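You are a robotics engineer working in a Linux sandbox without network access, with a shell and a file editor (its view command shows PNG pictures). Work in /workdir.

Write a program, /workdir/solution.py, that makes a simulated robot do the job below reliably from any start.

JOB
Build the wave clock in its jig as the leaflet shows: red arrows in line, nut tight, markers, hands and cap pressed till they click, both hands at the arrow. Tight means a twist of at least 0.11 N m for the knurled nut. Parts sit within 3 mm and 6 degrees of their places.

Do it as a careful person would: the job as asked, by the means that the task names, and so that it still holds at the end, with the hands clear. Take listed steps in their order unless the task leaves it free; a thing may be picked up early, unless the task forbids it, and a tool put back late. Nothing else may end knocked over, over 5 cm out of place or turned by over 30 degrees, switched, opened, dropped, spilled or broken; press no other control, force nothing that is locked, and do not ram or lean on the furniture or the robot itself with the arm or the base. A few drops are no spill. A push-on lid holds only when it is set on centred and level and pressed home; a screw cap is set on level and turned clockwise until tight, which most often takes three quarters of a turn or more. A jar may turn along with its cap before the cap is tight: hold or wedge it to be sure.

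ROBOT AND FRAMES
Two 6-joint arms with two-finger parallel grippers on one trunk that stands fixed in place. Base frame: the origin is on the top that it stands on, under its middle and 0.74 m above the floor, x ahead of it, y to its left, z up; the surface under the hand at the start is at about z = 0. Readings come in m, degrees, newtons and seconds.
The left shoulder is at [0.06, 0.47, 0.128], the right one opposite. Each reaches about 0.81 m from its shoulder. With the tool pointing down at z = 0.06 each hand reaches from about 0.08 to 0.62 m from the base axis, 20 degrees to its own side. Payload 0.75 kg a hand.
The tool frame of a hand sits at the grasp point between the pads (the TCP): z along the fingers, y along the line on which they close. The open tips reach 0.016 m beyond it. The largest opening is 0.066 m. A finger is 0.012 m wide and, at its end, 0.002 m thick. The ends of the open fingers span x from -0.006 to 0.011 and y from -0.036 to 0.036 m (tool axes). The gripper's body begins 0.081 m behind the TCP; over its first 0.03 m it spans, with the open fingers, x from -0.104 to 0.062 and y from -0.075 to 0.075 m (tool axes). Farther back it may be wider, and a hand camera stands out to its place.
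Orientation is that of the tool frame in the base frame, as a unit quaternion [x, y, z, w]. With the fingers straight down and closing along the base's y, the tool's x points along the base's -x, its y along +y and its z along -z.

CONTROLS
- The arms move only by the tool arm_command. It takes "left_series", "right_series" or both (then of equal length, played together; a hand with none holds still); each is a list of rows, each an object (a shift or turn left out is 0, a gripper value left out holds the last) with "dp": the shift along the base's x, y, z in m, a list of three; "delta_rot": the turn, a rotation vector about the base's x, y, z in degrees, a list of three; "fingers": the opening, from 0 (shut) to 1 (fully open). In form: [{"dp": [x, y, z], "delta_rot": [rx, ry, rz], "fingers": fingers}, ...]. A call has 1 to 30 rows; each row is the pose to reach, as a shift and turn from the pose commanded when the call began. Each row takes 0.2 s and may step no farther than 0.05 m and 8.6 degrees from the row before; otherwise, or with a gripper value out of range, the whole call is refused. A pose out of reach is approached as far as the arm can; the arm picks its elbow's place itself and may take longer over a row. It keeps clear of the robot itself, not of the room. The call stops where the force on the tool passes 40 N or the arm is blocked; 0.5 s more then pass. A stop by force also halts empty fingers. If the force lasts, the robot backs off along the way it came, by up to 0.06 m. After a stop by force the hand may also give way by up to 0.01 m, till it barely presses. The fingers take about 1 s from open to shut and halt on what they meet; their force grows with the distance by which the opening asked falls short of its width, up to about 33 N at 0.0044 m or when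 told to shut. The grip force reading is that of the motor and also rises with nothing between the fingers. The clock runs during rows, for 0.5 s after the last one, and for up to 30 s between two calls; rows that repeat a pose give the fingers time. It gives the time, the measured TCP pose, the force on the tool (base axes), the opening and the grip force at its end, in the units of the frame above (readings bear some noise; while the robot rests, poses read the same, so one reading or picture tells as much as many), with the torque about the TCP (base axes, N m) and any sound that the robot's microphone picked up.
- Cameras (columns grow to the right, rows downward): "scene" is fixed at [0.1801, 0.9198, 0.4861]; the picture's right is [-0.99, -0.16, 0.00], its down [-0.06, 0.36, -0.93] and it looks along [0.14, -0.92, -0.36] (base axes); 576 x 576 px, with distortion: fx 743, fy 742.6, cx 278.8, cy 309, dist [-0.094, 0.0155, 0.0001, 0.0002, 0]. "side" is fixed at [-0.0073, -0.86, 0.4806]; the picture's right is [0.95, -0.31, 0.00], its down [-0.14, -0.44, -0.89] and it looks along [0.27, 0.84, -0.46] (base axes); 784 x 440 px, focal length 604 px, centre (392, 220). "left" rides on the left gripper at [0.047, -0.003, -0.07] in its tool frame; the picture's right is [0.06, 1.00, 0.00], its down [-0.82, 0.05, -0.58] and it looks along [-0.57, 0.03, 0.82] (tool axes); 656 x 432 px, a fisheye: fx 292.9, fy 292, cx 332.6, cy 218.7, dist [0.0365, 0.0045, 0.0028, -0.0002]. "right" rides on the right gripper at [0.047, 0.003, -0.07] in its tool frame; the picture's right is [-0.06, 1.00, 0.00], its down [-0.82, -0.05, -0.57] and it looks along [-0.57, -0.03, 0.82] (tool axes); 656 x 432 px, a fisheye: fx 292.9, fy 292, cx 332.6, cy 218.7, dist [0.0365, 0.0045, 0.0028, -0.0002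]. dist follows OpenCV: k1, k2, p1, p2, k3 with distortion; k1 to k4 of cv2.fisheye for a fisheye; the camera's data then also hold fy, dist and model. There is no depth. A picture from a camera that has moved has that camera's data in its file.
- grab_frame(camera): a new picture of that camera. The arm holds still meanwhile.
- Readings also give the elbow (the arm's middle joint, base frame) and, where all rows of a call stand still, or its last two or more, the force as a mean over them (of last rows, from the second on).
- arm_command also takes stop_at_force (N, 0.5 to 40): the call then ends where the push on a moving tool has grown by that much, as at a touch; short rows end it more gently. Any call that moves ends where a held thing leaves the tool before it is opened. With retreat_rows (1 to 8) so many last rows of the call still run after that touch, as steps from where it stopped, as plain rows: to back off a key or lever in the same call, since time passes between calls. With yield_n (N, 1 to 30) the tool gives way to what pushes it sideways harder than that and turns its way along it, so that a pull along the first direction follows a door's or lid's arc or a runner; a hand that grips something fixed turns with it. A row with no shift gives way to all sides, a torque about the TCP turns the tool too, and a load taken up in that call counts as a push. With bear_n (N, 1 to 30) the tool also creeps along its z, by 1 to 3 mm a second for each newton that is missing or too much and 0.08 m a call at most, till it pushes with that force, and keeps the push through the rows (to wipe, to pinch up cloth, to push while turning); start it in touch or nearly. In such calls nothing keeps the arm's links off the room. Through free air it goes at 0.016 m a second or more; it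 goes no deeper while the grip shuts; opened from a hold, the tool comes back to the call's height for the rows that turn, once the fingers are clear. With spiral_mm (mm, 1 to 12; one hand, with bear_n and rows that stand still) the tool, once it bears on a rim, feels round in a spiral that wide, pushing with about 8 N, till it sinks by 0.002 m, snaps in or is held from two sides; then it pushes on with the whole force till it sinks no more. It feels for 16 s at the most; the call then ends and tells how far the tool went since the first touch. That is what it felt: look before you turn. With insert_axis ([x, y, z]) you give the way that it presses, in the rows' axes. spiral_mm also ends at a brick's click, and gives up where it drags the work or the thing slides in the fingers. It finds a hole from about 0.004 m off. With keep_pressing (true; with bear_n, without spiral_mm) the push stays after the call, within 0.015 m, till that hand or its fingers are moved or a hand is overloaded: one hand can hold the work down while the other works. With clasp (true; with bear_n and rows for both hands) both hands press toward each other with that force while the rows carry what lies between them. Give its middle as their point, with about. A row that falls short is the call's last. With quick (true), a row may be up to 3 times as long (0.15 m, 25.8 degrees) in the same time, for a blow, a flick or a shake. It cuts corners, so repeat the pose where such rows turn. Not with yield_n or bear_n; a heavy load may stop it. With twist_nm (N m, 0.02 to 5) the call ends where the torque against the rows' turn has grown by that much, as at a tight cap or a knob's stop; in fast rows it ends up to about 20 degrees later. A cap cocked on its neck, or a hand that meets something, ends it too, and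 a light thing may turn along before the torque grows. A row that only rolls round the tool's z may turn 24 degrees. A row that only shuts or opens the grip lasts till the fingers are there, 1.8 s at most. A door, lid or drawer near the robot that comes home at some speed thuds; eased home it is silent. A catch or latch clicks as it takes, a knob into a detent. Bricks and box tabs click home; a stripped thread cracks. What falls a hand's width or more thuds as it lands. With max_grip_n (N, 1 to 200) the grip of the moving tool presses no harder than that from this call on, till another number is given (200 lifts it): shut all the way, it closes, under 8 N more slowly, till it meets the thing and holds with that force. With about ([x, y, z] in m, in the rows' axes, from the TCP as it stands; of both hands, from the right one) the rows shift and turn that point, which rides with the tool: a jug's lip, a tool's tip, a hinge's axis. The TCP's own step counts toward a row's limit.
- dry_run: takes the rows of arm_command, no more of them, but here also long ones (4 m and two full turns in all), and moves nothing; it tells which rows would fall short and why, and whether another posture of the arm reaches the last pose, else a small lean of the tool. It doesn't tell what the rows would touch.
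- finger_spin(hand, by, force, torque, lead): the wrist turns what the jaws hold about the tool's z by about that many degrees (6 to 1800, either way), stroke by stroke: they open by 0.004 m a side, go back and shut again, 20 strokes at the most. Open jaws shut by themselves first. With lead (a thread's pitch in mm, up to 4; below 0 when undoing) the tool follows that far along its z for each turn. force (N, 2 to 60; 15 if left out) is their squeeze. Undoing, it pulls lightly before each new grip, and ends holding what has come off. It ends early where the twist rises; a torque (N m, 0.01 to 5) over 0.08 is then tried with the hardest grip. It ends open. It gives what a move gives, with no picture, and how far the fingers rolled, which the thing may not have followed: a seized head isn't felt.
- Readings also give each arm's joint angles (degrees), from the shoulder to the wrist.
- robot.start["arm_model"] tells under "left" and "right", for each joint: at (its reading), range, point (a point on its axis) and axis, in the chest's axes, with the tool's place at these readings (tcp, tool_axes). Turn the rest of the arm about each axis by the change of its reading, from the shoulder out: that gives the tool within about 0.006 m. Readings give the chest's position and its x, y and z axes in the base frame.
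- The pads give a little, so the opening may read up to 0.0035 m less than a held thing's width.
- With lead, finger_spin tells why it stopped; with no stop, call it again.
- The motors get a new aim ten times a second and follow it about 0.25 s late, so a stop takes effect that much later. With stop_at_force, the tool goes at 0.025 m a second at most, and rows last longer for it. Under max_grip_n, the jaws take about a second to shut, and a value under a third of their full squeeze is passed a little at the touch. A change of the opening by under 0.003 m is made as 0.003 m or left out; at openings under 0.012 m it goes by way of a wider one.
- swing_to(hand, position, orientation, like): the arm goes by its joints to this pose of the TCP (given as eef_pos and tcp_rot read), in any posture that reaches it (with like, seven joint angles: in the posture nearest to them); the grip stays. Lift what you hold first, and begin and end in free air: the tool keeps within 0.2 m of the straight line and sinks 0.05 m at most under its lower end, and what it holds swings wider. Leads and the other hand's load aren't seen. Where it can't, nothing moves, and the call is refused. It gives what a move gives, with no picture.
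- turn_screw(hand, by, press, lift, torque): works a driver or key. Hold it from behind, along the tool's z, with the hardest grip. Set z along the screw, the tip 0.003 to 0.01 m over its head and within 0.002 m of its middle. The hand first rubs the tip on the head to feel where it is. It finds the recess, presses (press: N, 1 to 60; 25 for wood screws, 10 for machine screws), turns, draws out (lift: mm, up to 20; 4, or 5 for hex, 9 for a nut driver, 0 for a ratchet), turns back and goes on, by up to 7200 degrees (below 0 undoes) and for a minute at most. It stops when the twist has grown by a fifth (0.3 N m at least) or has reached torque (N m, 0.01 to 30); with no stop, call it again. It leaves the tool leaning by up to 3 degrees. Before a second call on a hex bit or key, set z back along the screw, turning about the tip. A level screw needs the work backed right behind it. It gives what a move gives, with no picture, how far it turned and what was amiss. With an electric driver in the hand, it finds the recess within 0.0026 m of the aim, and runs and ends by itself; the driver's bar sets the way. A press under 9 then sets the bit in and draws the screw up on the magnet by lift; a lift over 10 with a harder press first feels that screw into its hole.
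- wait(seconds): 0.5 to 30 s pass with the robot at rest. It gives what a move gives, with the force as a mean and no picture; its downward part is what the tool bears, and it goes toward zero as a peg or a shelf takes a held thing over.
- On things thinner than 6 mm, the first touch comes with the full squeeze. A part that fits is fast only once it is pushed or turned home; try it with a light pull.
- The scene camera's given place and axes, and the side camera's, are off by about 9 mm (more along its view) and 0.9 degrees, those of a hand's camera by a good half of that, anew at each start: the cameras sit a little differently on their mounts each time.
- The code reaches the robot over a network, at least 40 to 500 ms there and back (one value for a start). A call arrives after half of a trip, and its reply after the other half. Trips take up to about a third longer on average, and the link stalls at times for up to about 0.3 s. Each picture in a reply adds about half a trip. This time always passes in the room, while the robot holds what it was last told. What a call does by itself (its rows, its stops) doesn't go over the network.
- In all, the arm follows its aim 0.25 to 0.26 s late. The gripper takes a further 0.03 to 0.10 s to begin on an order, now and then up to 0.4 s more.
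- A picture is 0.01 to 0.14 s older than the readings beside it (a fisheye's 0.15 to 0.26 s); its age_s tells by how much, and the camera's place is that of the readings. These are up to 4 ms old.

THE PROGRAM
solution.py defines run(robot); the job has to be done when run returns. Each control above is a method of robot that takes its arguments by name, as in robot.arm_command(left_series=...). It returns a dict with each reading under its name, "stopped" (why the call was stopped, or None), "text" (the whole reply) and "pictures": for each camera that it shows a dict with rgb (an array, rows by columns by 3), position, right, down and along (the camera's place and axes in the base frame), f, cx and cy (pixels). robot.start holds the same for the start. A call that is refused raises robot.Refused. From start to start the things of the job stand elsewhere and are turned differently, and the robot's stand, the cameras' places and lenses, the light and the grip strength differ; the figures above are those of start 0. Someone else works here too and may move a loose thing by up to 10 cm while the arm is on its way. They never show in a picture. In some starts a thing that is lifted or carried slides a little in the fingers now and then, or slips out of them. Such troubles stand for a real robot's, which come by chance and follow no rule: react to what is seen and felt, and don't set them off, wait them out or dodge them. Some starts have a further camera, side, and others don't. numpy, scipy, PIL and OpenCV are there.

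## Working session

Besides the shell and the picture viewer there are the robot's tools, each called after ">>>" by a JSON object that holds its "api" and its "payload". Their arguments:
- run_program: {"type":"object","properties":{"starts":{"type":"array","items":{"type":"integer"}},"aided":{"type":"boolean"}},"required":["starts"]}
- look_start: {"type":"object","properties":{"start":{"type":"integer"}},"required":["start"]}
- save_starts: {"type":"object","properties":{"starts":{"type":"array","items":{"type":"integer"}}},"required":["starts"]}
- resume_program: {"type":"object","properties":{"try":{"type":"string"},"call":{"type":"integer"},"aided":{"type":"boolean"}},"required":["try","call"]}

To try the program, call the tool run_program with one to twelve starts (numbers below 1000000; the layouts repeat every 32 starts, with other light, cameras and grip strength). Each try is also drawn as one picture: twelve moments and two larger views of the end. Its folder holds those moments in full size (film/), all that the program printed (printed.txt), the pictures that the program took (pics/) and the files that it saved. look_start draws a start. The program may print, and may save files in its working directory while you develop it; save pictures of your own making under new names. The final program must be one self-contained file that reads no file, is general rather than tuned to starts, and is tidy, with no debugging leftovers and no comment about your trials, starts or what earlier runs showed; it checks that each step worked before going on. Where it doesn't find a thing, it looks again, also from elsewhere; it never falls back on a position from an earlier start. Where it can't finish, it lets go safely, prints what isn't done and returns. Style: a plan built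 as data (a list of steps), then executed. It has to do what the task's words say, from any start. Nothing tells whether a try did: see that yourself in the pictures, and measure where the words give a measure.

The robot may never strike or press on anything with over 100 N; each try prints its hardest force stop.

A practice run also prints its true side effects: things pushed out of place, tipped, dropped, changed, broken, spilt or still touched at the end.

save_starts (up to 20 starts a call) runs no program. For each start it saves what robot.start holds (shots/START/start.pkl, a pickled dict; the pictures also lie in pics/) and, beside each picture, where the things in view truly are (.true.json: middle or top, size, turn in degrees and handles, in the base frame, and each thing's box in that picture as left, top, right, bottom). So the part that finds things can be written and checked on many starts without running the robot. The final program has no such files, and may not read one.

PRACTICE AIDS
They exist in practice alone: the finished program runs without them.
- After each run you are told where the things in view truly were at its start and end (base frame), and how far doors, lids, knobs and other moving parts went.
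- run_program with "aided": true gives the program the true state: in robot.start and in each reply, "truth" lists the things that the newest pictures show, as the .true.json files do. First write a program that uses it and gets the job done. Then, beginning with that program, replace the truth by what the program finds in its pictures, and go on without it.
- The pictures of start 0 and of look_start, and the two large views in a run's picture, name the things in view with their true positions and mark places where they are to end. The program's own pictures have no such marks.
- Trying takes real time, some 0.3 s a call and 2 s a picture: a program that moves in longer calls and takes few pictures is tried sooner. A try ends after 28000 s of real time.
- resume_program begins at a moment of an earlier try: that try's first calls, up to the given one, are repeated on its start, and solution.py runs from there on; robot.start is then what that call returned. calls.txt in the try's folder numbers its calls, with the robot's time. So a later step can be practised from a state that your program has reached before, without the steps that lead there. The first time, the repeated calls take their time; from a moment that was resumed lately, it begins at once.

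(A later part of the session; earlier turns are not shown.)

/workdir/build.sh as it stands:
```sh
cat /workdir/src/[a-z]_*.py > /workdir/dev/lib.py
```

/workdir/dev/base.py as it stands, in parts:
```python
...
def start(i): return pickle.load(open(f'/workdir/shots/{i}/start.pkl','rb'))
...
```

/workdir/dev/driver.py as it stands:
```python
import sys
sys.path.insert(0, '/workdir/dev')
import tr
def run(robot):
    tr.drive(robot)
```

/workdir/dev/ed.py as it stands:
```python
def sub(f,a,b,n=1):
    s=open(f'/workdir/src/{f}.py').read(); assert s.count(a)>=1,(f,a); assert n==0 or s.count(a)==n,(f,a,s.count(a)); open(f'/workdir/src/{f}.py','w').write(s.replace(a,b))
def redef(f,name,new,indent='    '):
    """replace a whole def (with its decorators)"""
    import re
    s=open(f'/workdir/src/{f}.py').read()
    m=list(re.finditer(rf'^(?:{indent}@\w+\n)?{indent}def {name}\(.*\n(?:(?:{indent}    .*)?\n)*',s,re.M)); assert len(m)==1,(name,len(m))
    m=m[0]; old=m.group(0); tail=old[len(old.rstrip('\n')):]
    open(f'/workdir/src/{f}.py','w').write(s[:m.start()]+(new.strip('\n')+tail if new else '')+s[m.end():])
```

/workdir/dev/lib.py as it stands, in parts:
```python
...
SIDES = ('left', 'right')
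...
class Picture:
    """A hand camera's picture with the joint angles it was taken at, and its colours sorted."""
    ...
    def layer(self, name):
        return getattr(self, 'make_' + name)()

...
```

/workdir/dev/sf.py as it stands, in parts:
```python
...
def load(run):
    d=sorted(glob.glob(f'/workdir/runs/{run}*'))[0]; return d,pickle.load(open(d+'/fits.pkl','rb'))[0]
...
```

```bash
cd /workdir/dev; cat > e5.py <<'E'
from ed import *
redef('b_camera','make_hue','''
    def make_hue(self):
        """Logarithms of red over green and of blue over green. Wood that a bright exposure has burnt out gets its hue back."""
        logs = np.log(self.layer('smooth') + 0.003)
        red, blue = logs[..., 0] - logs[..., 1], logs[..., 2] - logs[..., 1]
        _, patches, stats, _ = cv2.connectedComponentsWithStats(((red > -0.3) & (blue < -0.3)).astype(np.uint8))
        broad = (patches > 0) & (stats[patches, cv2.CC_STAT_AREA] > 3000)
        burnt = broad & (self.rgb[..., 0] > 240) & (self.layer('smooth')[..., 1] < 0.5) & (red < 0.15) & (blue > -1.6)
        return np.dstack([np.where(burnt, 0.2, red), np.where(burnt, -1, blue)])
''')
E
python3 e5.py; sh ../build.sh; rm -f ../tmp/m.png; python3 r4.py | tail -3; cat > r6.py <<'E'
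from lib import *
import sys,glob
def P(f):
    p=Picture.__new__(Picture); p.rgb=cv2.imread(f)[:,:,::-1].copy(); return p
R={}
for f in sum((glob.glob(g) for g in sys.argv[1:]),[]):
    p=P(f); s=f.split('/')[-3].split('start')[-1]; R[s,f.split('_')[-1][:-4]]=(np.percentile(p.rgb[...,1][p.layer('bench')>0],65),np.median(p.rgb[p.layer('bench')>0],axis=0),p.layer('hue').dtype)
S=sorted(R.items(),key=lambda r:-r[1][0])
for k,v in S[:9]+S[-5:]: print(k,*v)
E
python3 r6.py '/workdir/runs/0[34]*/pics/000_right.png' '/workdir/runs/0[34]*/pics/000_left.png'; ls ../shots | tr '\n' ' '
```

```text
073_right (330, 190) [255 231 162] [ 0.2 -1. ] 1.0 0.0 0.0
073_right (360, 230) [248 201 124] [ 0.19 -1.06] 1.0 0.0 0.0
073_right (230, 100) [247 198 105] [ 0.21 -1.38] 1.0 0.0 0.0
('178', 'right') 188.0 [147. 183. 138.] float32
('34', 'right') 184.0 [145. 179. 140.] float32
('44', 'right') 181.0 [121. 175. 148.] float32
('101', 'left') 178.0 [127. 173. 127.] float32
('111', 'right') 175.0 [120. 171. 135.] float32
('163', 'right') 169.0 [120. 161. 119.] float32
('60', 'left') 169.0 [121. 166. 129.] float32
('67', 'right') 167.0 [109. 159. 136.] float32
('101', 'right') 166.0 [116. 159. 120.] float32
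('147', 'left') 103.0 [ 70. 100.  74.] float32
('77', 'left') 102.0 [66. 99. 80.] float32
('2', 'right') 99.0 [59. 95. 77.] float32
('140', 'left') 99.0 [60. 94. 77.] float32
('50', 'left') 98.0 [61. 94. 72.] float32
0 1 10 11 12 13 14 15 16 17 18 19 2 20 21 22 23 24 25 26 27 28 29 3 30 31 4 5 6 7 8 9 
```

>>> {"api": "save_starts", "payload": {"starts": [200,201,202,203,204,205,206,207,208,209,210,211,212,213,214,215,216,217,218,219]}}

```text
shots/200: start.pkl, pics/000_scene.true.json, pics/000_right.true.json, pics/000_left.true.json, pics/000_side.true.json
shots/201: start.pkl, pics/000_scene.true.json, pics/000_right.true.json, pics/000_left.true.json, pics/000_side.true.json
shots/202: start.pkl, pics/000_scene.true.json, pics/000_right.true.json, pics/000_left.true.json, pics/000_side.true.json
shots/203: start.pkl, pics/000_scene.true.json, pics/000_right.true.json, pics/000_left.true.json, pics/000_side.true.json
shots/204: start.pkl, pics/000_scene.true.json, pics/000_right.true.json, pics/000_left.true.json, pics/000_side.true.json
shots/205: start.pkl, pics/000_scene.true.json, pics/000_right.true.json, pics/000_left.true.json, pics/000_side.true.json
shots/206: start.pkl, pics/000_scene.true.json, pics/000_right.true.json, pics/000_left.true.json, pics/000_side.true.json
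shots/207: start.pkl, pics/000_scene.true.json, pics/000_right.true.json, pics/000_left.true.json, pics/000_side.true.json
shots/208: start.pkl, pics/000_scene.true.json, pics/000_right.true.json, pics/000_left.true.json, pics/000_side.true.json
shots/209: start.pkl, pics/000_scene.true.json, pics/000_right.true.json, pics/000_left.true.json, pics/000_side.true.json
shots/210: start.pkl, pics/000_scene.true.json, pics/000_right.true.json, pics/000_left.true.json, pics/000_side.true.json
shots/211: start.pkl, pics/000_scene.true.json, pics/000_right.true.json, pics/000_left.true.json, pics/000_side.true.json
shots/212: start.pkl, pics/000_scene.true.json, pics/000_right.true.json, pics/000_left.true.json, pics/000_side.true.json
shots/213: start.pkl, pics/000_scene.true.json, pics/000_right.true.json, pics/000_left.true.json, pics/000_side.true.json
shots/214: start.pkl, pics/000_scene.true.json, pics/000_right.true.json, pics/000_left.true.json, pics/000_side.true.json
shots/215: start.pkl, pics/000_scene.true.json, pics/000_right.true.json, pics/000_left.true.json, pics/000_side.true.json
shots/216: start.pkl, pics/000_scene.true.json, pics/000_right.true.json, pics/000_left.true.json, pics/000_side.true.json
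shots/217: start.pkl, pics/000_scene.true.json, pics/000_right.true.json, pics/000_left.true.json, pics/000_side.true.json
shots/218: start.pkl, pics/000_scene.true.json, pics/000_right.true.json, pics/000_left.true.json, pics/000_side.true.json
shots/219: start.pkl, pics/000_scene.true.json, pics/000_right.true.json, pics/000_left.true.json, pics/000_side.true.json
```

View /workdir/tmp/m.png

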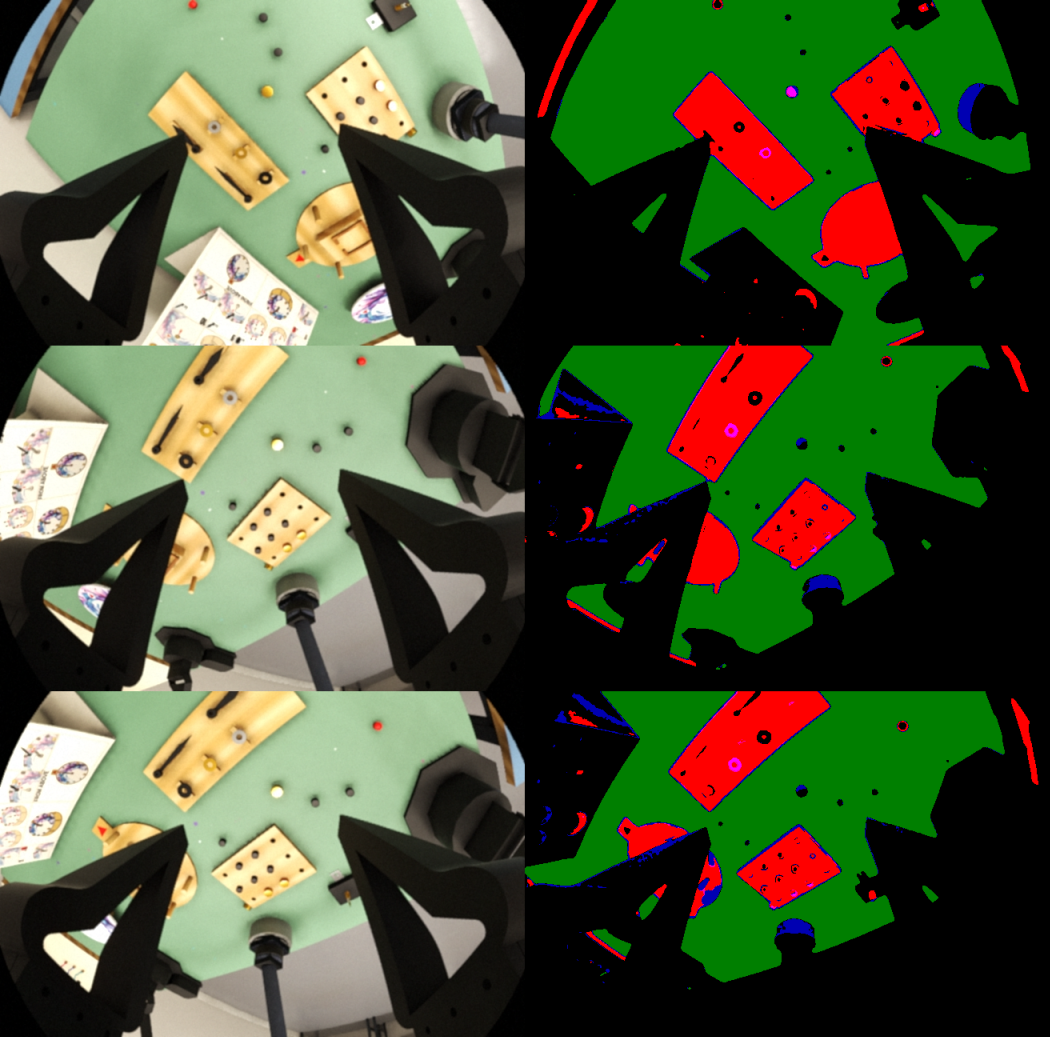

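>>> {"api": "save_starts", "payload": {"starts": [220,221,222,223,224,225,226,227,228,229,230,231,232,233,234,235,236,237,238,239]}}

```text
shots/220: start.pkl, pics/000_scene.true.json, pics/000_right.true.json, pics/000_left.true.json, pics/000_side.true.json
shots/221: start.pkl, pics/000_scene.true.json, pics/000_right.true.json, pics/000_left.true.json, pics/000_side.true.json
shots/222: start.pkl, pics/000_scene.true.json, pics/000_right.true.json, pics/000_left.true.json, pics/000_side.true.json
shots/223: start.pkl, pics/000_scene.true.json, pics/000_right.true.json, pics/000_left.true.json, pics/000_side.true.json
shots/224: start.pkl, pics/000_scene.true.json, pics/000_right.true.json, pics/000_left.true.json, pics/000_side.true.json
shots/225: start.pkl, pics/000_scene.true.json, pics/000_right.true.json, pics/000_left.true.json, pics/000_side.true.json
shots/226: start.pkl, pics/000_scene.true.json, pics/000_right.true.json, pics/000_left.true.json, pics/000_side.true.json
shots/227: start.pkl, pics/000_scene.true.json, pics/000_right.true.json, pics/000_left.true.json, pics/000_side.true.json
shots/228: start.pkl, pics/000_scene.true.json, pics/000_right.true.json, pics/000_left.true.json, pics/000_side.true.json
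shots/229: start.pkl, pics/000_scene.true.json, pics/000_right.true.json, pics/000_left.true.json, pics/000_side.true.json
shots/230: start.pkl, pics/000_scene.true.json, pics/000_right.true.json, pics/000_left.true.json, pics/000_side.true.json
shots/231: start.pkl, pics/000_scene.true.json, pics/000_right.true.json, pics/000_left.true.json, pics/000_side.true.json
shots/232: start.pkl, pics/000_scene.true.json, pics/000_right.true.json, pics/000_left.true.json, pics/000_side.true.json
shots/233: start.pkl, pics/000_scene.true.json, pics/000_right.true.json, pics/000_left.true.json, pics/000_side.true.json
shots/234: start.pkl, pics/000_scene.true.json, pics/000_right.true.json, pics/000_left.true.json, pics/000_side.true.json
shots/235: start.pkl, pics/000_scene.true.json, pics/000_right.true.json, pics/000_left.true.json, pics/000_side.true.json
shots/236: start.pkl, pics/000_scene.true.json, pics/000_right.true.json, pics/000_left.true.json, pics/000_side.true.json
shots/237: start.pkl, pics/000_scene.true.json, pics/000_right.true.json, pics/000_left.true.json, pics/000_side.true.json
shots/238: start.pkl, pics/000_scene.true.json, pics/000_right.true.json, pics/000_left.true.json, pics/000_side.true.json
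shots/239: start.pkl, pics/000_scene.true.json, pics/000_right.true.json, pics/000_left.true.json, pics/000_side.true.json
```

>>> {"api": "save_starts", "payload": {"starts": [240,241,242,243,244,245,246,247,248,249,250,251,252,253,254,255,256,257,258,259]}}

```text
shots/240: start.pkl, pics/000_scene.true.json, pics/000_right.true.json, pics/000_left.true.json, pics/000_side.true.json
shots/241: start.pkl, pics/000_scene.true.json, pics/000_right.true.json, pics/000_left.true.json, pics/000_side.true.json
shots/242: start.pkl, pics/000_scene.true.json, pics/000_right.true.json, pics/000_left.true.json, pics/000_side.true.json
shots/243: start.pkl, pics/000_scene.true.json, pics/000_right.true.json, pics/000_left.true.json, pics/000_side.true.json
shots/244: start.pkl, pics/000_scene.true.json, pics/000_right.true.json, pics/000_left.true.json, pics/000_side.true.json
shots/245: start.pkl, pics/000_scene.true.json, pics/000_right.true.json, pics/000_left.true.json, pics/000_side.true.json
shots/246: start.pkl, pics/000_scene.true.json, pics/000_right.true.json, pics/000_left.true.json, pics/000_side.true.json
shots/247: start.pkl, pics/000_scene.true.json, pics/000_right.true.json, pics/000_left.true.json, pics/000_side.true.json
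shots/248: start.pkl, pics/000_scene.true.json, pics/000_right.true.json, pics/000_left.true.json, pics/000_side.true.json
shots/249: start.pkl, pics/000_scene.true.json, pics/000_right.true.json, pics/000_left.true.json, pics/000_side.true.json
shots/250: start.pkl, pics/000_scene.true.json, pics/000_right.true.json, pics/000_left.true.json, pics/000_side.true.json
shots/251: start.pkl, pics/000_scene.true.json, pics/000_right.true.json, pics/000_left.true.json, pics/000_side.true.json
shots/252: start.pkl, pics/000_scene.true.json, pics/000_right.true.json, pics/000_left.true.json, pics/000_side.true.json
shots/253: start.pkl, pics/000_scene.true.json, pics/000_right.true.json, pics/000_left.true.json, pics/000_side.true.json
shots/254: start.pkl, pics/000_scene.true.json, pics/000_right.true.json, pics/000_left.true.json, pics/000_side.true.json
shots/255: start.pkl, pics/000_scene.true.json, pics/000_right.true.json, pics/000_left.true.json, pics/000_side.true.json
shots/256: start.pkl, pics/000_scene.true.json, pics/000_right.true.json, pics/000_left.true.json, pics/000_side.true.json
shots/257: start.pkl, pics/000_scene.true.json, pics/000_right.true.json, pics/000_left.true.json, pics/000_side.true.json
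shots/258: start.pkl, pics/000_scene.true.json, pics/000_right.true.json, pics/000_left.true.json, pics/000_side.true.json
shots/259: start.pkl, pics/000_scene.true.json, pics/000_right.true.json, pics/000_left.true.json, pics/000_side.true.json
```

>>> {"api": "save_starts", "payload": {"starts": [260,261,262,263,264,265,266,267,268,269,270,271,272,273,274,275,276,277,278,279]}}

```text
shots/260: start.pkl, pics/000_scene.true.json, pics/000_right.true.json, pics/000_left.true.json, pics/000_side.true.json
shots/261: start.pkl, pics/000_scene.true.json, pics/000_right.true.json, pics/000_left.true.json, pics/000_side.true.json
shots/262: start.pkl, pics/000_scene.true.json, pics/000_right.true.json, pics/000_left.true.json, pics/000_side.true.json
shots/263: start.pkl, pics/000_scene.true.json, pics/000_right.true.json, pics/000_left.true.json, pics/000_side.true.json
shots/264: start.pkl, pics/000_scene.true.json, pics/000_right.true.json, pics/000_left.true.json, pics/000_side.true.json
shots/265: start.pkl, pics/000_scene.true.json, pics/000_right.true.json, pics/000_left.true.json, pics/000_side.true.json
shots/266: start.pkl, pics/000_scene.true.json, pics/000_right.true.json, pics/000_left.true.json, pics/000_side.true.json
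shots/267: start.pkl, pics/000_scene.true.json, pics/000_right.true.json, pics/000_left.true.json, pics/000_side.true.json
shots/268: start.pkl, pics/000_scene.true.json, pics/000_right.true.json, pics/000_left.true.json, pics/000_side.true.json
shots/269: start.pkl, pics/000_scene.true.json, pics/000_right.true.json, pics/000_left.true.json, pics/000_side.true.json
shots/270: start.pkl, pics/000_scene.true.json, pics/000_right.true.json, pics/000_left.true.json, pics/000_side.true.json
shots/271: start.pkl, pics/000_scene.true.json, pics/000_right.true.json, pics/000_left.true.json, pics/000_side.true.json
shots/272: start.pkl, pics/000_scene.true.json, pics/000_right.true.json, pics/000_left.true.json, pics/000_side.true.json
shots/273: start.pkl, pics/000_scene.true.json, pics/000_right.true.json, pics/000_left.true.json, pics/000_side.true.json
shots/274: start.pkl, pics/000_scene.true.json, pics/000_right.true.json, pics/000_left.true.json, pics/000_side.true.json
shots/275: start.pkl, pics/000_scene.true.json, pics/000_right.true.json, pics/000_left.true.json, pics/000_side.true.json
shots/276: start.pkl, pics/000_scene.true.json, pics/000_right.true.json, pics/000_left.true.json, pics/000_side.true.json
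shots/277: start.pkl, pics/000_scene.true.json, pics/000_right.true.json, pics/000_left.true.json, pics/000_side.true.json
shots/278: start.pkl, pics/000_scene.true.json, pics/000_right.true.json, pics/000_left.true.json, pics/000_side.true.json
shots/279: start.pkl, pics/000_scene.true.json, pics/000_right.true.json, pics/000_left.true.json, pics/000_side.true.json
```

>>> {"api": "save_starts", "payload": {"starts": [280,281,282,283,284,285,286,287,288,289,290,291,292,293,294,295,296,297,298,299]}}

```text
shots/280: start.pkl, pics/000_scene.true.json, pics/000_right.true.json, pics/000_left.true.json, pics/000_side.true.json
shots/281: start.pkl, pics/000_scene.true.json, pics/000_right.true.json, pics/000_left.true.json, pics/000_side.true.json
shots/282: start.pkl, pics/000_scene.true.json, pics/000_right.true.json, pics/000_left.true.json, pics/000_side.true.json
shots/283: start.pkl, pics/000_scene.true.json, pics/000_right.true.json, pics/000_left.true.json, pics/000_side.true.json
shots/284: start.pkl, pics/000_scene.true.json, pics/000_right.true.json, pics/000_left.true.json, pics/000_side.true.json
shots/285: start.pkl, pics/000_scene.true.json, pics/000_right.true.json, pics/000_left.true.json, pics/000_side.true.json
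shots/286: start.pkl, pics/000_scene.true.json, pics/000_right.true.json, pics/000_left.true.json, pics/000_side.true.json
shots/287: start.pkl, pics/000_scene.true.json, pics/000_right.true.json, pics/000_left.true.json, pics/000_side.true.json
shots/288: start.pkl, pics/000_scene.true.json, pics/000_right.true.json, pics/000_left.true.json, pics/000_side.true.json
shots/289: start.pkl, pics/000_scene.true.json, pics/000_right.true.json, pics/000_left.true.json, pics/000_side.true.json
shots/290: start.pkl, pics/000_scene.true.json, pics/000_right.true.json, pics/000_left.true.json, pics/000_side.true.json
shots/291: start.pkl, pics/000_scene.true.json, pics/000_right.true.json, pics/000_left.true.json, pics/000_side.true.json
shots/292: start.pkl, pics/000_scene.true.json, pics/000_right.true.json, pics/000_left.true.json, pics/000_side.true.json
shots/293: start.pkl, pics/000_scene.true.json, pics/000_right.true.json, pics/000_left.true.json, pics/000_side.true.json
shots/294: start.pkl, pics/000_scene.true.json, pics/000_right.true.json, pics/000_left.true.json, pics/000_side.true.json
shots/295: start.pkl, pics/000_scene.true.json, pics/000_right.true.json, pics/000_left.true.json, pics/000_side.true.json
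shots/296: start.pkl, pics/000_scene.true.json, pics/000_right.true.json, pics/000_left.true.json, pics/000_side.true.json
shots/297: start.pkl, pics/000_scene.true.json, pics/000_right.true.json, pics/000_left.true.json, pics/000_side.true.json
shots/298: start.pkl, pics/000_scene.true.json, pics/000_right.true.json, pics/000_left.true.json, pics/000_side.true.json
shots/299: start.pkl, pics/000_scene.true.json, pics/000_right.true.json, pics/000_left.true.json, pics/000_side.true.json
```

```bash
cd /workdir/dev; cat > r7.py <<'E'
from lib import *
import sys,glob,pickle
R={}
for d in sorted(glob.glob('/workdir/shots/2??')):
    S=pickle.load(open(d+'/start.pkl','rb'))
    for side in SIDES:
        p=Picture.__new__(Picture); p.rgb=S['pictures'][side]['rgb']; b=p.layer('bench')>0
        g=p.rgb[...,1].astype(np.float32); inner=ndimage.binary_erosion(b,iterations=6)
        noise=np.std((g-cv2.GaussianBlur(g,(0,0),2))[inner])
        gr=np.hypot(*np.gradient(cv2.GaussianBlur(g,(0,0),.7)))[216:,100:550]; sharp=np.percentile(gr,99.5)/np.percentile(g[b],65)
        m=np.median(p.rgb[b],axis=0)
        R[d[-3:],side]=(np.percentile(g[b],65),round(float(noise),2),round(float(sharp),3),round(m[0]/m[1],2),round(m[2]/m[1],2),int(d[-3:])%32)
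for name,k in (('bright',0),('noise',1),('sharp',2),('red',3),('blue',4)):
    S=sorted(R.items(),key=lambda r:-r[1][k]); print(name)
    for kk,v in S[:7 if k==0 else 2]+S[-4 if k==0 else -2:]: print('  ',kk,*v)
E
python3 r7.py; du -sh ../shots ../runs; df -h /workdir | tail -1
```

```text
bright
   ('276', 'right') 199.0 1.33 0.356 0.69 0.82 20
   ('269', 'right') 185.0 1.66 0.348 0.72 0.82 13
   ('241', 'right') 181.0 2.07 0.355 0.7 0.84 17
   ('208', 'right') 177.0 1.18 0.292 0.68 0.82 16
   ('248', 'right') 175.0 1.33 0.342 0.74 0.81 24
   ('260', 'right') 174.0 2.3 0.334 0.69 0.82 4
   ('223', 'right') 171.0 1.94 0.334 0.72 0.84 31
   ('209', 'left') 89.0 2.2 0.479 0.65 0.66 17
   ('211', 'right') 82.0 1.81 0.355 0.71 0.82 19
   ('241', 'left') 80.0 1.06 0.356 0.63 0.82 17
   ('274', 'left') 79.0 0.92 0.498 0.64 0.72 18
noise
   ('226', 'right') 131.0 2.62 0.318 0.66 0.81 2
   ('202', 'left') 107.0 2.53 0.411 0.71 0.69 10
   ('292', 'left') 96.0 0.79 0.447 0.71 0.76 4
   ('265', 'right') 104.0 0.78 0.396 0.68 0.75 9
sharp
   ('205', 'left') 106.0 1.23 0.562 0.7 0.66 13
   ('257', 'left') 95.0 0.95 0.562 0.66 0.72 1
   ('212', 'right') 151.0 1.47 0.267 0.68 0.77 20
   ('279', 'right') 148.0 2.26 0.263 0.74 0.78 23
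red
   ('222', 'right') 167.0 1.19 0.447 0.79 0.74 30
   ('229', 'right') 145.0 1.23 0.392 0.78 0.79 5
   ('231', 'left') 121.0 1.55 0.398 0.61 0.81 7
   ('238', 'left') 112.0 1.01 0.404 0.6 0.76 14
blue
   ('255', 'left') 136.0 1.45 0.369 0.65 0.88 31
   ('242', 'right') 144.0 2.28 0.417 0.66 0.86 18
   ('209', 'right') 105.0 1.9 0.317 0.71 0.65 17
   ('237', 'left') 123.0 1.29 0.468 0.76 0.64 13
693M	../shots
9.5G	../runs
/dev/vda        252G   12G   70G  15% /
```

```bash
cd /workdir; cat runs/047_start173/printed.txt; grep -v -E "arm_command$|grab_frame$" runs/047_start173/calls.txt | head; ls runs/047_start173; ls runs/047_start173/film; grep -c . runs/047_start173/calls.txt; ls runs/047_start173/pics/*.png | wc -l; cat runs/047_start173/pics/055_right.json 2>/dev/null | head -c 600
```

```text
Setback: the large marker is no longer where it was seen.
Setback: the large marker has not gone in.
Setback: the large marker does not find its way in.
The clock is built.
calls.txt
film
film.png
pics
printed.txt
solution.py
00_0s.png
01_55s.png
02_127s.png
03_204s.png
04_334s.png
05_524s.png
06_808s.png
07_1003s.png
08_1241s.png
09_1530s.png
10_1981s.png
11_2425s.png
1015
198
```

```bash
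cd /workdir; cp dev/driver.py solution.py
```

```text
(no output)
```

>>> {"api": "run_program", "payload": {"starts": [178,276,269,241,208,274,211,222,242,173]}}

```text
start 178: the program ran to its end; ended at 2410 s after 958 calls; force stops 0; side effects: none; picture: runs/053_start178/film.png
truly, at the start (base frame, m): clock movement middle [0.032, -0.208, 0.027], turned -91.0 degrees; poured clock dial middle [0.331, 0.401, 0.043], turned -107.0 degrees; rubber washer middle [0.354, -0.112, 0.018], turned -89.0 degrees; brass washer middle [0.356, -0.171, 0.017], turned -89.0 degrees; knurled nut middle [0.357, -0.231, 0.019], turned -89.0 degrees; large hour marker middle [0.101, -0.018, 0.008], turned 41.0 degrees; large hour marker middle [0.114, -0.085, 0.014], turned -88.0 degrees; large hour marker middle [0.116, -0.125, 0.014], turned -88.0 degrees; large hour marker middle [0.261, -0.22, 0.008], turned -38.0 degrees; small hour marker middle [0.152, -0.043, 0.014], turned -88.0 degrees; small hour marker middle [0.154, -0.083, 0.014], turned -88.0 degrees; small hour marker middle [0.156, -0.123, 0.014], turned -88.0 degrees; small hour marker middle [0.195, -0.308, 0.008], turned 147.0 degrees; small hour marker middle [0.246, -0.089, 0.008], turned 107.0 degrees; small hour marker middle [0.194, -0.082, 0.014], turned -88.0 degrees; small hour marker middle [0.196, -0.122, 0.014], turned -88.0 degrees
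truly, at the end (base frame, m): clock movement middle [0.31, 0.099, 0.057], turned -90.0 degrees; poured clock dial middle [0.299, 0.099, 0.052], turned -90.0 degrees; rubber washer middle [0.299, 0.099, 0.048], turned -44.0 degrees; brass washer middle [0.299, 0.099, 0.056], turned -34.0 degrees; knurled nut middle [0.299, 0.099, 0.059], turned -21.0 degrees; large hour marker middle [0.395, 0.1, 0.057], turned 2.0 degrees; large hour marker middle [0.3, 0.003, 0.057], turned -117.0 degrees; large hour marker middle [0.203, 0.099, 0.057], turned -56.0 degrees; large hour marker middle [0.298, 0.195, 0.057], turned 21.0 degrees; small hour marker middle [0.252, 0.016, 0.057], turned -72.0 degrees; small hour marker middle [0.216, 0.051, 0.057], turned -88.0 degrees; small hour marker middle [0.25, 0.182, 0.057], turned -72.0 degrees; small hour marker middle [0.346, 0.183, 0.057], turned -155.0 degrees; small hour marker middle [0.382, 0.052, 0.057], turned 137.0 degrees; small hour marker middle [0.348, 0.017, 0.057], turned -72.0 degrees; small hour marker middle [0.215, 0.147, 0.057], turned -72.0 degrees
#383 Setback: the right arm was stopped: out of reach.
#708 Setback: the small marker is no longer where it was seen.
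all done, call 956

start 276: the program ran to its end; ended at 2185 s after 997 calls; force stops 0; side effects: none; picture: runs/053_start276/film.png
truly, at the start (base frame, m): clock movement middle [0.05, -0.126, 0.027], turned -105.0 degrees; poured clock dial middle [0.353, 0.325, 0.043], turned -144.0 degrees; rubber washer middle [0.43, -0.163, 0.018], turned -93.0 degrees; brass washer middle [0.428, -0.223, 0.017], turned -93.0 degrees; knurled nut middle [0.425, -0.283, 0.019], turned -93.0 degrees; large hour marker middle [0.242, -0.117, 0.008], turned 44.0 degrees; large hour marker middle [0.133, -0.049, 0.008], turned -20.0 degrees; large hour marker middle [0.263, -0.224, 0.014], turned -89.0 degrees; large hour marker middle [0.263, -0.264, 0.014], turned -89.0 degrees; small hour marker middle [0.302, -0.144, 0.014], turned -89.0 degrees; small hour marker middle [0.302, -0.184, 0.014], turned -89.0 degrees; small hour marker middle [0.303, -0.224, 0.014], turned -89.0 degrees; small hour marker middle [0.303, -0.264, 0.014], turned -89.0 degrees; small hour marker middle [0.455, -0.046, 0.008], turned 6.0 degrees; small hour marker middle [0.342, -0.183, 0.014], turned -89.0 degrees; small hour marker middle [0.343, -0.223, 0.014], turned -89.0 degrees
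truly, at the end (base frame, m): clock movement middle [0.36, 0.049, 0.057], turned -90.0 degrees; poured clock dial middle [0.349, 0.05, 0.052], turned -90.0 degrees; rubber washer middle [0.35, 0.049, 0.048], turned -56.0 degrees; brass washer middle [0.349, 0.05, 0.056], turned -51.0 degrees; knurled nut middle [0.349, 0.049, 0.059], turned -61.0 degrees; large hour marker middle [0.445, 0.05, 0.057], turned -30.0 degrees; large hour marker middle [0.253, 0.05, 0.057], turned -5.0 degrees; large hour marker middle [0.349, -0.046, 0.057], turned -89.0 degrees; large hour marker middle [0.349, 0.146, 0.057], turned 0.0 degrees; small hour marker middle [0.397, -0.033, 0.057], turned -89.0 degrees; small hour marker middle [0.301, -0.033, 0.057], turned -88.0 degrees; small hour marker middle [0.266, 0.098, 0.057], turned -59.0 degrees; small hour marker middle [0.432, 0.098, 0.057], turned 1.0 degrees; small hour marker middle [0.432, 0.002, 0.057], turned -38.0 degrees; small hour marker middle [0.266, 0.002, 0.057], turned -59.0 degrees; small hour marker middle [0.301, 0.133, 0.057], turned -14.0 degrees
#117 Setback: the right arm was stopped: stopped in row 5 (right hand): the held thing left the tool; the commanded pose is now the measured one.
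all done, call 994

start 269: the program ran to its end; ended at 2089 s after 886 calls; force stops 0; side effects: none; picture: runs/053_start269/film.png
truly, at the start (base frame, m): clock movement middle [0.246, -0.304, 0.027], turned 165.0 degrees; poured clock dial middle [0.282, 0.318, 0.043], turned -92.0 degrees; rubber washer middle [0.373, -0.123, 0.018], turned -75.0 degrees; brass washer middle [0.389, -0.181, 0.017], turned -75.0 degrees; knurled nut middle [0.404, -0.239, 0.019], turned -75.0 degrees; large hour marker middle [0.123, -0.068, 0.008], turned -94.0 degrees; large hour marker middle [0.174, -0.116, 0.008], turned 107.0 degrees; large hour marker middle [0.085, -0.096, 0.008], turned -126.0 degrees; large hour marker middle [0.007, -0.165, 0.008], turned 129.0 degrees; small hour marker middle [0.242, -0.08, 0.014], turned -90.0 degrees; small hour marker middle [0.242, -0.12, 0.014], turned -90.0 degrees; small hour marker middle [0.242, -0.16, 0.014], turned -90.0 degrees; small hour marker middle [0.242, -0.2, 0.014], turned -90.0 degrees; small hour marker middle [0.263, -0.041, 0.008], turned -109.0 degrees; small hour marker middle [0.282, -0.12, 0.014], turned -90.0 degrees; small hour marker middle [0.282, -0.16, 0.014], turned -90.0 degrees
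truly, at the end (base frame, m): clock movement middle [0.31, 0.1, 0.057], turned -90.0 degrees; poured clock dial middle [0.3, 0.099, 0.052], turned -92.0 degrees; rubber washer middle [0.3, 0.099, 0.048], turned -54.0 degrees; brass washer middle [0.3, 0.1, 0.056], turned -38.0 degrees; knurled nut middle [0.299, 0.1, 0.059], turned -26.0 degrees; large hour marker middle [0.297, 0.003, 0.057], turned -65.0 degrees; large hour marker middle [0.396, 0.096, 0.057], turned -4.0 degrees; large hour marker middle [0.204, 0.102, 0.057], turned -98.0 degrees; large hour marker middle [0.302, 0.195, 0.057], turned 37.0 degrees; small hour marker middle [0.345, 0.015, 0.057], turned -107.0 degrees; small hour marker middle [0.249, 0.018, 0.057], turned -76.0 degrees; small hour marker middle [0.218, 0.15, 0.057], turned -122.0 degrees; small hour marker middle [0.384, 0.145, 0.057], turned -17.0 degrees; small hour marker middle [0.381, 0.049, 0.057], turned -67.0 degrees; small hour marker middle [0.215, 0.054, 0.057], turned -77.0 degrees; small hour marker middle [0.254, 0.184, 0.057], turned -31.0 degrees
all done, call 884

start 241: the program ran to its end; ended at 1980 s after 859 calls; force stops 0; side effects: none; picture: runs/053_start241/film.png
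truly, at the start (base frame, m): clock movement middle [0.117, -0.201, 0.027], turned -147.0 degrees; poured clock dial middle [0.305, 0.325, 0.043], turned -134.0 degrees; rubber washer middle [0.401, -0.145, 0.018], turned -92.0 degrees; brass washer middle [0.399, -0.205, 0.017], turned -92.0 degrees; knurled nut middle [0.397, -0.264, 0.019], turned -92.0 degrees; large hour marker middle [0.129, -0.037, 0.008], turned -22.0 degrees; large hour marker middle [0.225, -0.162, 0.008], turned 14.0 degrees; large hour marker middle [0.252, -0.21, 0.014], turned -90.0 degrees; large hour marker middle [0.331, -0.347, 0.008], turned 136.0 degrees; small hour marker middle [0.214, -0.059, 0.008], turned 46.0 degrees; small hour marker middle [0.292, -0.17, 0.014], turned -90.0 degrees; small hour marker middle [0.292, -0.21, 0.014], turned -90.0 degrees; small hour marker middle [0.292, -0.25, 0.014], turned -90.0 degrees; small hour marker middle [0.332, -0.13, 0.014], turned -90.0 degrees; small hour marker middle [0.332, -0.17, 0.014], turned -90.0 degrees; small hour marker middle [0.332, -0.21, 0.014], turned -90.0 degrees
truly, at the end (base frame, m): clock movement middle [0.36, 0.049, 0.057], turned -90.0 degrees; poured clock dial middle [0.35, 0.049, 0.052], turned -91.0 degrees; rubber washer middle [0.349, 0.049, 0.048], turned -60.0 degrees; brass washer middle [0.35, 0.049, 0.056], turned -51.0 degrees; knurled nut middle [0.349, 0.049, 0.059], turned -61.0 degrees; large hour marker middle [0.254, 0.05, 0.057], turned 7.0 degrees; large hour marker middle [0.446, 0.048, 0.057], turned -111.0 degrees; large hour marker middle [0.349, -0.047, 0.057], turned -76.0 degrees; large hour marker middle [0.351, 0.145, 0.057], turned -120.0 degrees; small hour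 marker middle [0.301, -0.034, 0.057], turned 45.0 degrees; small hour marker middle [0.266, 0.002, 0.057], turned -77.0 degrees; small hour marker middle [0.267, 0.098, 0.057], turned -46.0 degrees; small hour marker middle [0.399, 0.131, 0.057], turned -15.0 degrees; small hour marker middle [0.432, 0.0, 0.057], turned -90.0 degrees; small hour marker middle [0.397, -0.035, 0.057], turned -91.0 degrees; small hour marker middle [0.303, 0.133, 0.057], turned -16.0 degrees
#672 Setback: the small marker is no longer where it was seen.
all done, call 856

start 208: the program ran to its end; ended at 2175 s after 913 calls; force stops 0; side effects: none; picture: runs/053_start208/film.png
truly, at the start (base frame, m): clock movement middle [0.255, -0.351, 0.027], turned -162.0 degrees; poured clock dial middle [0.32, 0.358, 0.043], turned -113.0 degrees; rubber washer middle [0.381, -0.068, 0.018], turned -85.0 degrees; brass washer middle [0.386, -0.128, 0.017], turned -85.0 degrees; knurled nut middle [0.392, -0.188, 0.019], turned -85.0 degrees; large hour marker middle [0.112, 0.008, 0.008], turned -25.0 degrees; large hour marker middle [0.144, -0.082, 0.008], turned 90.0 degrees; large hour marker middle [0.024, -0.08, 0.008], turned 21.0 degrees; large hour marker middle [0.075, -0.163, 0.008], turned 78.0 degrees; small hour marker middle [0.146, 0.062, 0.008], turned -177.0 degrees; small hour marker middle [0.248, -0.123, 0.014], turned -93.0 degrees; small hour marker middle [0.246, -0.163, 0.014], turned -93.0 degrees; small hour marker middle [0.145, -0.208, 0.008], turned 170.0 degrees; small hour marker middle [0.249, -0.03, 0.006], turned 173.0 degrees; small hour marker middle [0.288, -0.125, 0.014], turned -93.0 degrees; small hour marker middle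 [0.286, -0.165, 0.014], turned -93.0 degrees
truly, at the end (base frame, m): clock movement middle [0.31, 0.1, 0.057], turned -90.0 degrees; poured clock dial middle [0.299, 0.099, 0.052], turned -90.0 degrees; rubber washer middle [0.299, 0.1, 0.048], turned -55.0 degrees; brass washer middle [0.3, 0.099, 0.056], turned -60.0 degrees; knurled nut middle [0.299, 0.1, 0.059], turned -57.0 degrees; large hour marker middle [0.395, 0.1, 0.057], turned 6.0 degrees; large hour marker middle [0.3, 0.003, 0.057], turned 76.0 degrees; large hour marker middle [0.203, 0.098, 0.057], turned 36.0 degrees; large hour marker middle [0.299, 0.195, 0.057], turned 125.0 degrees; small hour marker middle [0.216, 0.05, 0.057], turned -176.0 degrees; small hour marker middle [0.348, 0.016, 0.057], turned -91.0 degrees; small hour marker middle [0.216, 0.146, 0.057], turned -33.0 degrees; small hour marker middle [0.382, 0.148, 0.057], turned -130.0 degrees; small hour marker middle [0.252, 0.015, 0.057], turned 169.0 degrees; small hour marker middle [0.383, 0.052, 0.057], turned -107.0 degrees; small hour marker middle [0.251, 0.182, 0.057], turned -33.0 degrees
all done, call 911

start 274: the program ran to its end; ended at 1705 s after 775 calls; force stops 5, the hardest at 45 N; side effects: none; picture: runs/053_start274/film.png
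truly, at the start (base frame, m): clock movement middle [0.032, -0.208, 0.027], turned -91.0 degrees; poured clock dial middle [0.331, 0.401, 0.043], turned -107.0 degrees; rubber washer middle [0.354, -0.112, 0.018], turned -89.0 degrees; brass washer middle [0.356, -0.171, 0.017], turned -89.0 degrees; knurled nut middle [0.357, -0.231, 0.019], turned -89.0 degrees; large hour marker middle [0.101, -0.018, 0.008], turned 41.0 degrees; large hour marker middle [0.114, -0.085, 0.014], turned -88.0 degrees; large hour marker middle [0.116, -0.125, 0.014], turned -88.0 degrees; large hour marker middle [0.261, -0.22, 0.008], turned -38.0 degrees; small hour marker middle [0.152, -0.043, 0.014], turned -88.0 degrees; small hour marker middle [0.154, -0.083, 0.014], turned -88.0 degrees; small hour marker middle [0.156, -0.123, 0.014], turned -88.0 degrees; small hour marker middle [0.195, -0.308, 0.008], turned 147.0 degrees; small hour marker middle [0.246, -0.089, 0.008], turned 107.0 degrees; small hour marker middle [0.194, -0.082, 0.014], turned -88.0 degrees; small hour marker middle [0.196, -0.122, 0.014], turned -88.0 degrees
truly, at the end (base frame, m): clock movement middle [0.311, 0.1, 0.057], turned -91.0 degrees; poured clock dial middle [0.3, 0.1, 0.052], turned -91.0 degrees; rubber washer middle [0.299, 0.1, 0.048], turned -39.0 degrees; brass washer middle [0.3, 0.1, 0.056], turned -41.0 degrees; knurled nut middle [0.3, 0.1, 0.059], turned -26.0 degrees; large hour marker middle [0.396, 0.098, 0.057], turned -1.0 degrees; large hour marker middle [0.297, 0.004, 0.057], turned -100.0 degrees; large hour marker middle [0.204, 0.103, 0.057], turned -57.0 degrees; large hour marker middle [0.302, 0.197, 0.063], turned 58.0 degrees; small hour marker middle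 [0.152, -0.045, 0.014], turned -87.0 degrees; small hour marker middle [0.154, -0.084, 0.014], turned -87.0 degrees; small hour marker middle [0.156, -0.124, 0.014], turned -87.0 degrees; small hour marker middle [0.195, -0.308, 0.008], turned 147.0 degrees; small hour marker middle [0.246, -0.089, 0.008], turned 107.0 degrees; small hour marker middle [0.194, -0.082, 0.014], turned -87.0 degrees; small hour marker middle [0.196, -0.122, 0.014], turned -87.0 degrees
#562 Setback: the large marker has not clicked home.
#603 Setback: the large marker has not clicked home.
#646 Setback: the large marker has not clicked home.
#689 Setback: the large marker has not clicked home.
#727 Setback: the large marker has not clicked home.
#771 Setback: the large marker has not clicked home.
gave up at 16 marker clicked in at 9

start 211: the program ran to its end; ended at 2523 s after 937 calls; force stops 0; side effects: none; picture: runs/053_start211/film.png
truly, at the start (base frame, m): clock movement middle [0.107, -0.285, 0.027], turned 15.0 degrees; poured clock dial middle [0.265, 0.336, 0.043], turned -105.0 degrees; rubber washer middle [0.36, -0.095, 0.018], turned -90.0 degrees; brass washer middle [0.36, -0.155, 0.017], turned -90.0 degrees; knurled nut middle [0.36, -0.215, 0.019], turned -90.0 degrees; large hour marker middle [0.14, 0.0, 0.008], turned 6.0 degrees; large hour marker middle [0.145, -0.071, 0.008], turned -95.0 degrees; large hour marker middle [0.103, -0.152, 0.008], turned -80.0 degrees; large hour marker middle [0.281, -0.296, 0.008], turned -24.0 degrees; small hour marker middle [0.242, -0.08, 0.014], turned -90.0 degrees; small hour marker middle [0.242, -0.12, 0.014], turned -90.0 degrees; small hour marker middle [0.242, -0.16, 0.014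], turned -90.0 degrees; small hour marker middle [0.242, -0.2, 0.014], turned -90.0 degrees; small hour marker middle [0.327, -0.068, 0.008], turned -134.0 degrees; small hour marker middle [0.282, -0.12, 0.014], turned -90.0 degrees; small hour marker middle [0.282, -0.16, 0.014], turned -90.0 degrees
truly, at the end (base frame, m): clock movement middle [0.31, 0.1, 0.057], turned -90.0 degrees; poured clock dial middle [0.3, 0.099, 0.052], turned -89.0 degrees; rubber washer middle [0.299, 0.1, 0.048], turned -40.0 degrees; brass washer middle [0.3, 0.099, 0.056], turned -38.0 degrees; knurled nut middle [0.299, 0.1, 0.059], turned -22.0 degrees; large hour marker middle [0.396, 0.1, 0.057], turned 35.0 degrees; large hour marker middle [0.301, 0.003, 0.057], turned -109.0 degrees; large hour marker middle [0.204, 0.098, 0.057], turned -131.0 degrees; large hour marker middle [0.298, 0.195, 0.057], turned 53.0 degrees; small hour marker middle [0.349, 0.017, 0.057], turned -104.0 degrees; small hour marker middle [0.253, 0.015, 0.057], turned -74.0 degrees; small hour marker middle [0.216, 0.146, 0.057], turned -120.0 degrees; small hour marker middle [0.346, 0.183, 0.057], turned -29.0 degrees; small hour marker middle [0.383, 0.052, 0.057], turned -163.0 degrees; small hour marker middle [0.217, 0.05, 0.057], turned -75.0 degrees; small hour marker middle [0.25, 0.181, 0.057], turned -28.0 degrees
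all done, call 935

start 222: the program ran to its end; ended at 1900 s after 803 calls; force stops 0; side effects: none; picture: runs/053_start222/film.png
truly, at the start (base frame, m): clock movement middle [0.236, -0.394, 0.027], turned 160.0 degrees; poured clock dial middle [0.301, 0.228, 0.043], turned -93.0 degrees; rubber washer middle [0.333, -0.181, 0.018], turned -85.0 degrees; brass washer middle [0.338, -0.24, 0.017], turned -85.0 degrees; knurled nut middle [0.344, -0.3, 0.019], turned -85.0 degrees; large hour marker middle [0.124, -0.069, 0.008], turned -107.0 degrees; large hour marker middle [0.044, -0.243, 0.008], turned -166.0 degrees; large hour marker middle [-0.021, -0.2, 0.008], turned -169.0 degrees; large hour marker middle [0.103, -0.258, 0.008], turned 152.0 degrees; small hour marker middle [0.192, -0.18, 0.014], turned -90.0 degrees; small hour marker middle [0.192, -0.22, 0.014], turned -90.0 degrees; small hour marker middle [0.192, -0.26, 0.014], turned -90.0 degrees; small hour marker middle [0.192, -0.3, 0.014], turned -90.0 degrees; small hour marker middle [0.232, -0.18, 0.014], turned -90.0 degrees; small hour marker middle [0.232, -0.22, 0.014], turned -90.0 degrees; small hour marker middle [0.232, -0.26, 0.014], turned -90.0 degrees
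truly, at the end (base frame, m): clock movement middle [0.26, -0.001, 0.057], turned -90.0 degrees; poured clock dial middle [0.25, -0.001, 0.052], turned -91.0 degrees; rubber washer middle [0.25, -0.001, 0.048], turned -49.0 degrees; brass washer middle [0.25, -0.001, 0.056], turned -41.0 degrees; knurled nut middle [0.249, -0.001, 0.059], turned -74.0 degrees; large hour marker middle [0.346, -0.003, 0.057], turned -93.0 degrees; large hour marker middle [0.252, 0.095, 0.057], turned -153.0 degrees; large hour marker middle [0.154, 0.001, 0.057], turned 160.0 degrees; large hour marker middle [0.248, -0.097, 0.057], turned 136.0 degrees; small hour marker middle [0.296, -0.085, 0.057], turned -90.0 degrees; small hour marker middle [0.2, -0.083, 0.057], turned -76.0 degrees; small hour marker middle [0.168, 0.049, 0.057], turned -77.0 degrees; small hour marker middle [0.334, 0.046, 0.057], turned -76.0 degrees; small hour marker middle [0.332, -0.05, 0.057], turned -90.0 degrees; small hour marker middle [0.166, -0.047, 0.057], turned -76.0 degrees; small hour marker middle [0.203, 0.083, 0.057], turned -61.0 degrees
all done, call 800

start 242: the program ran to its end; ended at 2284 s after 961 calls; force stops 1, the hardest at 43 N; side effects: none; picture: runs/053_start242/film.png
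truly, at the start (base frame, m): clock movement middle [0.032, -0.208, 0.027], turned -91.0 degrees; poured clock dial middle [0.331, 0.401, 0.043], turned -107.0 degrees; rubber washer middle [0.354, -0.111, 0.018], turned -89.0 degrees; brass washer middle [0.356, -0.171, 0.017], turned -89.0 degrees; knurled nut middle [0.357, -0.231, 0.019], turned -89.0 degrees; large hour marker middle [0.101, -0.018, 0.008], turned 41.0 degrees; large hour marker middle [0.114, -0.085, 0.014], turned -88.0 degrees; large hour marker middle [0.116, -0.125, 0.014], turned -88.0 degrees; large hour marker middle [0.261, -0.22, 0.008], turned -38.0 degrees; small hour marker middle [0.152, -0.043, 0.014], turned -88.0 degrees; small hour marker middle [0.154, -0.083, 0.014], turned -88.0 degrees; small hour marker middle [0.156, -0.123, 0.014], turned -88.0 degrees; small hour marker middle [0.196, -0.308, 0.008], turned 147.0 degrees; small hour marker middle [0.246, -0.089, 0.008], turned 107.0 degrees; small hour marker middle [0.194, -0.082, 0.014], turned -88.0 degrees; small hour marker middle [0.196, -0.122, 0.014], turned -88.0 degrees
truly, at the end (base frame, m): clock movement middle [0.31, 0.1, 0.057], turned -90.0 degrees; poured clock dial middle [0.3, 0.099, 0.052], turned -90.0 degrees; rubber washer middle [0.3, 0.1, 0.048], turned -41.0 degrees; brass washer middle [0.3, 0.099, 0.056], turned -31.0 degrees; knurled nut middle [0.299, 0.1, 0.059], turned -22.0 degrees; large hour marker middle [0.396, 0.099, 0.057], turned 74.0 degrees; large hour marker middle [0.3, 0.003, 0.057], turned -116.0 degrees; large hour marker middle [0.204, 0.099, 0.057], turned -71.0 degrees; large hour marker middle [0.3, 0.195, 0.057], turned 22.0 degrees; small hour marker middle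 [0.252, 0.016, 0.057], turned -72.0 degrees; small hour marker middle [0.216, 0.051, 0.057], turned -87.0 degrees; small hour marker middle [0.252, 0.182, 0.057], turned -72.0 degrees; small hour marker middle [0.383, 0.147, 0.057], turned -155.0 degrees; small hour marker middle [0.383, 0.051, 0.057], turned 138.0 degrees; small hour marker middle [0.348, 0.016, 0.057], turned -72.0 degrees; small hour marker middle [0.216, 0.147, 0.057], turned -72.0 degrees
#432 Setback: the large marker has not gone in.
#472 Setback: the large marker does not find its way in.
all done, call 959

start 173: the program ran to its end; ended at 2084 s after 860 calls; force stops 0; side effects: none; picture: runs/053_start173/film.png
truly, at the start (base frame, m): clock movement middle [0.246, -0.304, 0.027], turned 165.0 degrees; poured clock dial middle [0.282, 0.318, 0.043], turned -92.0 degrees; rubber washer middle [0.373, -0.123, 0.018], turned -75.0 degrees; brass washer middle [0.389, -0.181, 0.017], turned -75.0 degrees; knurled nut middle [0.404, -0.239, 0.019], turned -75.0 degrees; large hour marker middle [0.123, -0.068, 0.008], turned -94.0 degrees; large hour marker middle [0.174, -0.115, 0.008], turned 107.0 degrees; large hour marker middle [0.085, -0.096, 0.008], turned -126.0 degrees; large hour marker middle [0.007, -0.165, 0.008], turned 129.0 degrees; small hour marker middle [0.242, -0.08, 0.014], turned -90.0 degrees; small hour marker middle [0.242, -0.12, 0.014], turned -90.0 degrees; small hour marker middle [0.242, -0.16, 0.014], turned -90.0 degrees; small hour marker middle [0.242, -0.2, 0.014], turned -90.0 degrees; small hour marker middle [0.263, -0.041, 0.008], turned -109.0 degrees; small hour marker middle [0.282, -0.12, 0.014], turned -90.0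 degrees; small hour marker middle [0.282, -0.16, 0.014], turned -90.0 degrees
truly, at the end (base frame, m): clock movement middle [0.31, 0.1, 0.057], turned -90.0 degrees; poured clock dial middle [0.299, 0.099, 0.052], turned -91.0 degrees; rubber washer middle [0.3, 0.099, 0.048], turned -53.0 degrees; brass washer middle [0.3, 0.099, 0.056], turned -39.0 degrees; knurled nut middle [0.299, 0.1, 0.059], turned -37.0 degrees; large hour marker middle [0.298, 0.003, 0.057], turned -64.0 degrees; large hour marker middle [0.395, 0.097, 0.057], turned -3.0 degrees; large hour marker middle [0.203, 0.101, 0.057], turned -97.0 degrees; large hour marker middle [0.301, 0.195, 0.057], turned 38.0 degrees; small hour marker middle [0.346, 0.015, 0.057], turned -106.0 degrees; small hour marker middle [0.25, 0.017, 0.057], turned -78.0 degrees; small hour marker middle [0.217, 0.149, 0.057], turned -121.0 degrees; small hour marker middle [0.383, 0.146, 0.057], turned -16.0 degrees; small hour marker middle [0.382, 0.05, 0.057], turned -65.0 degrees; small hour marker middle [0.215, 0.053, 0.057], turned -76.0 degrees; small hour marker middle [0.253, 0.183, 0.057], turned -29.0 degrees
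all done, call 858
```

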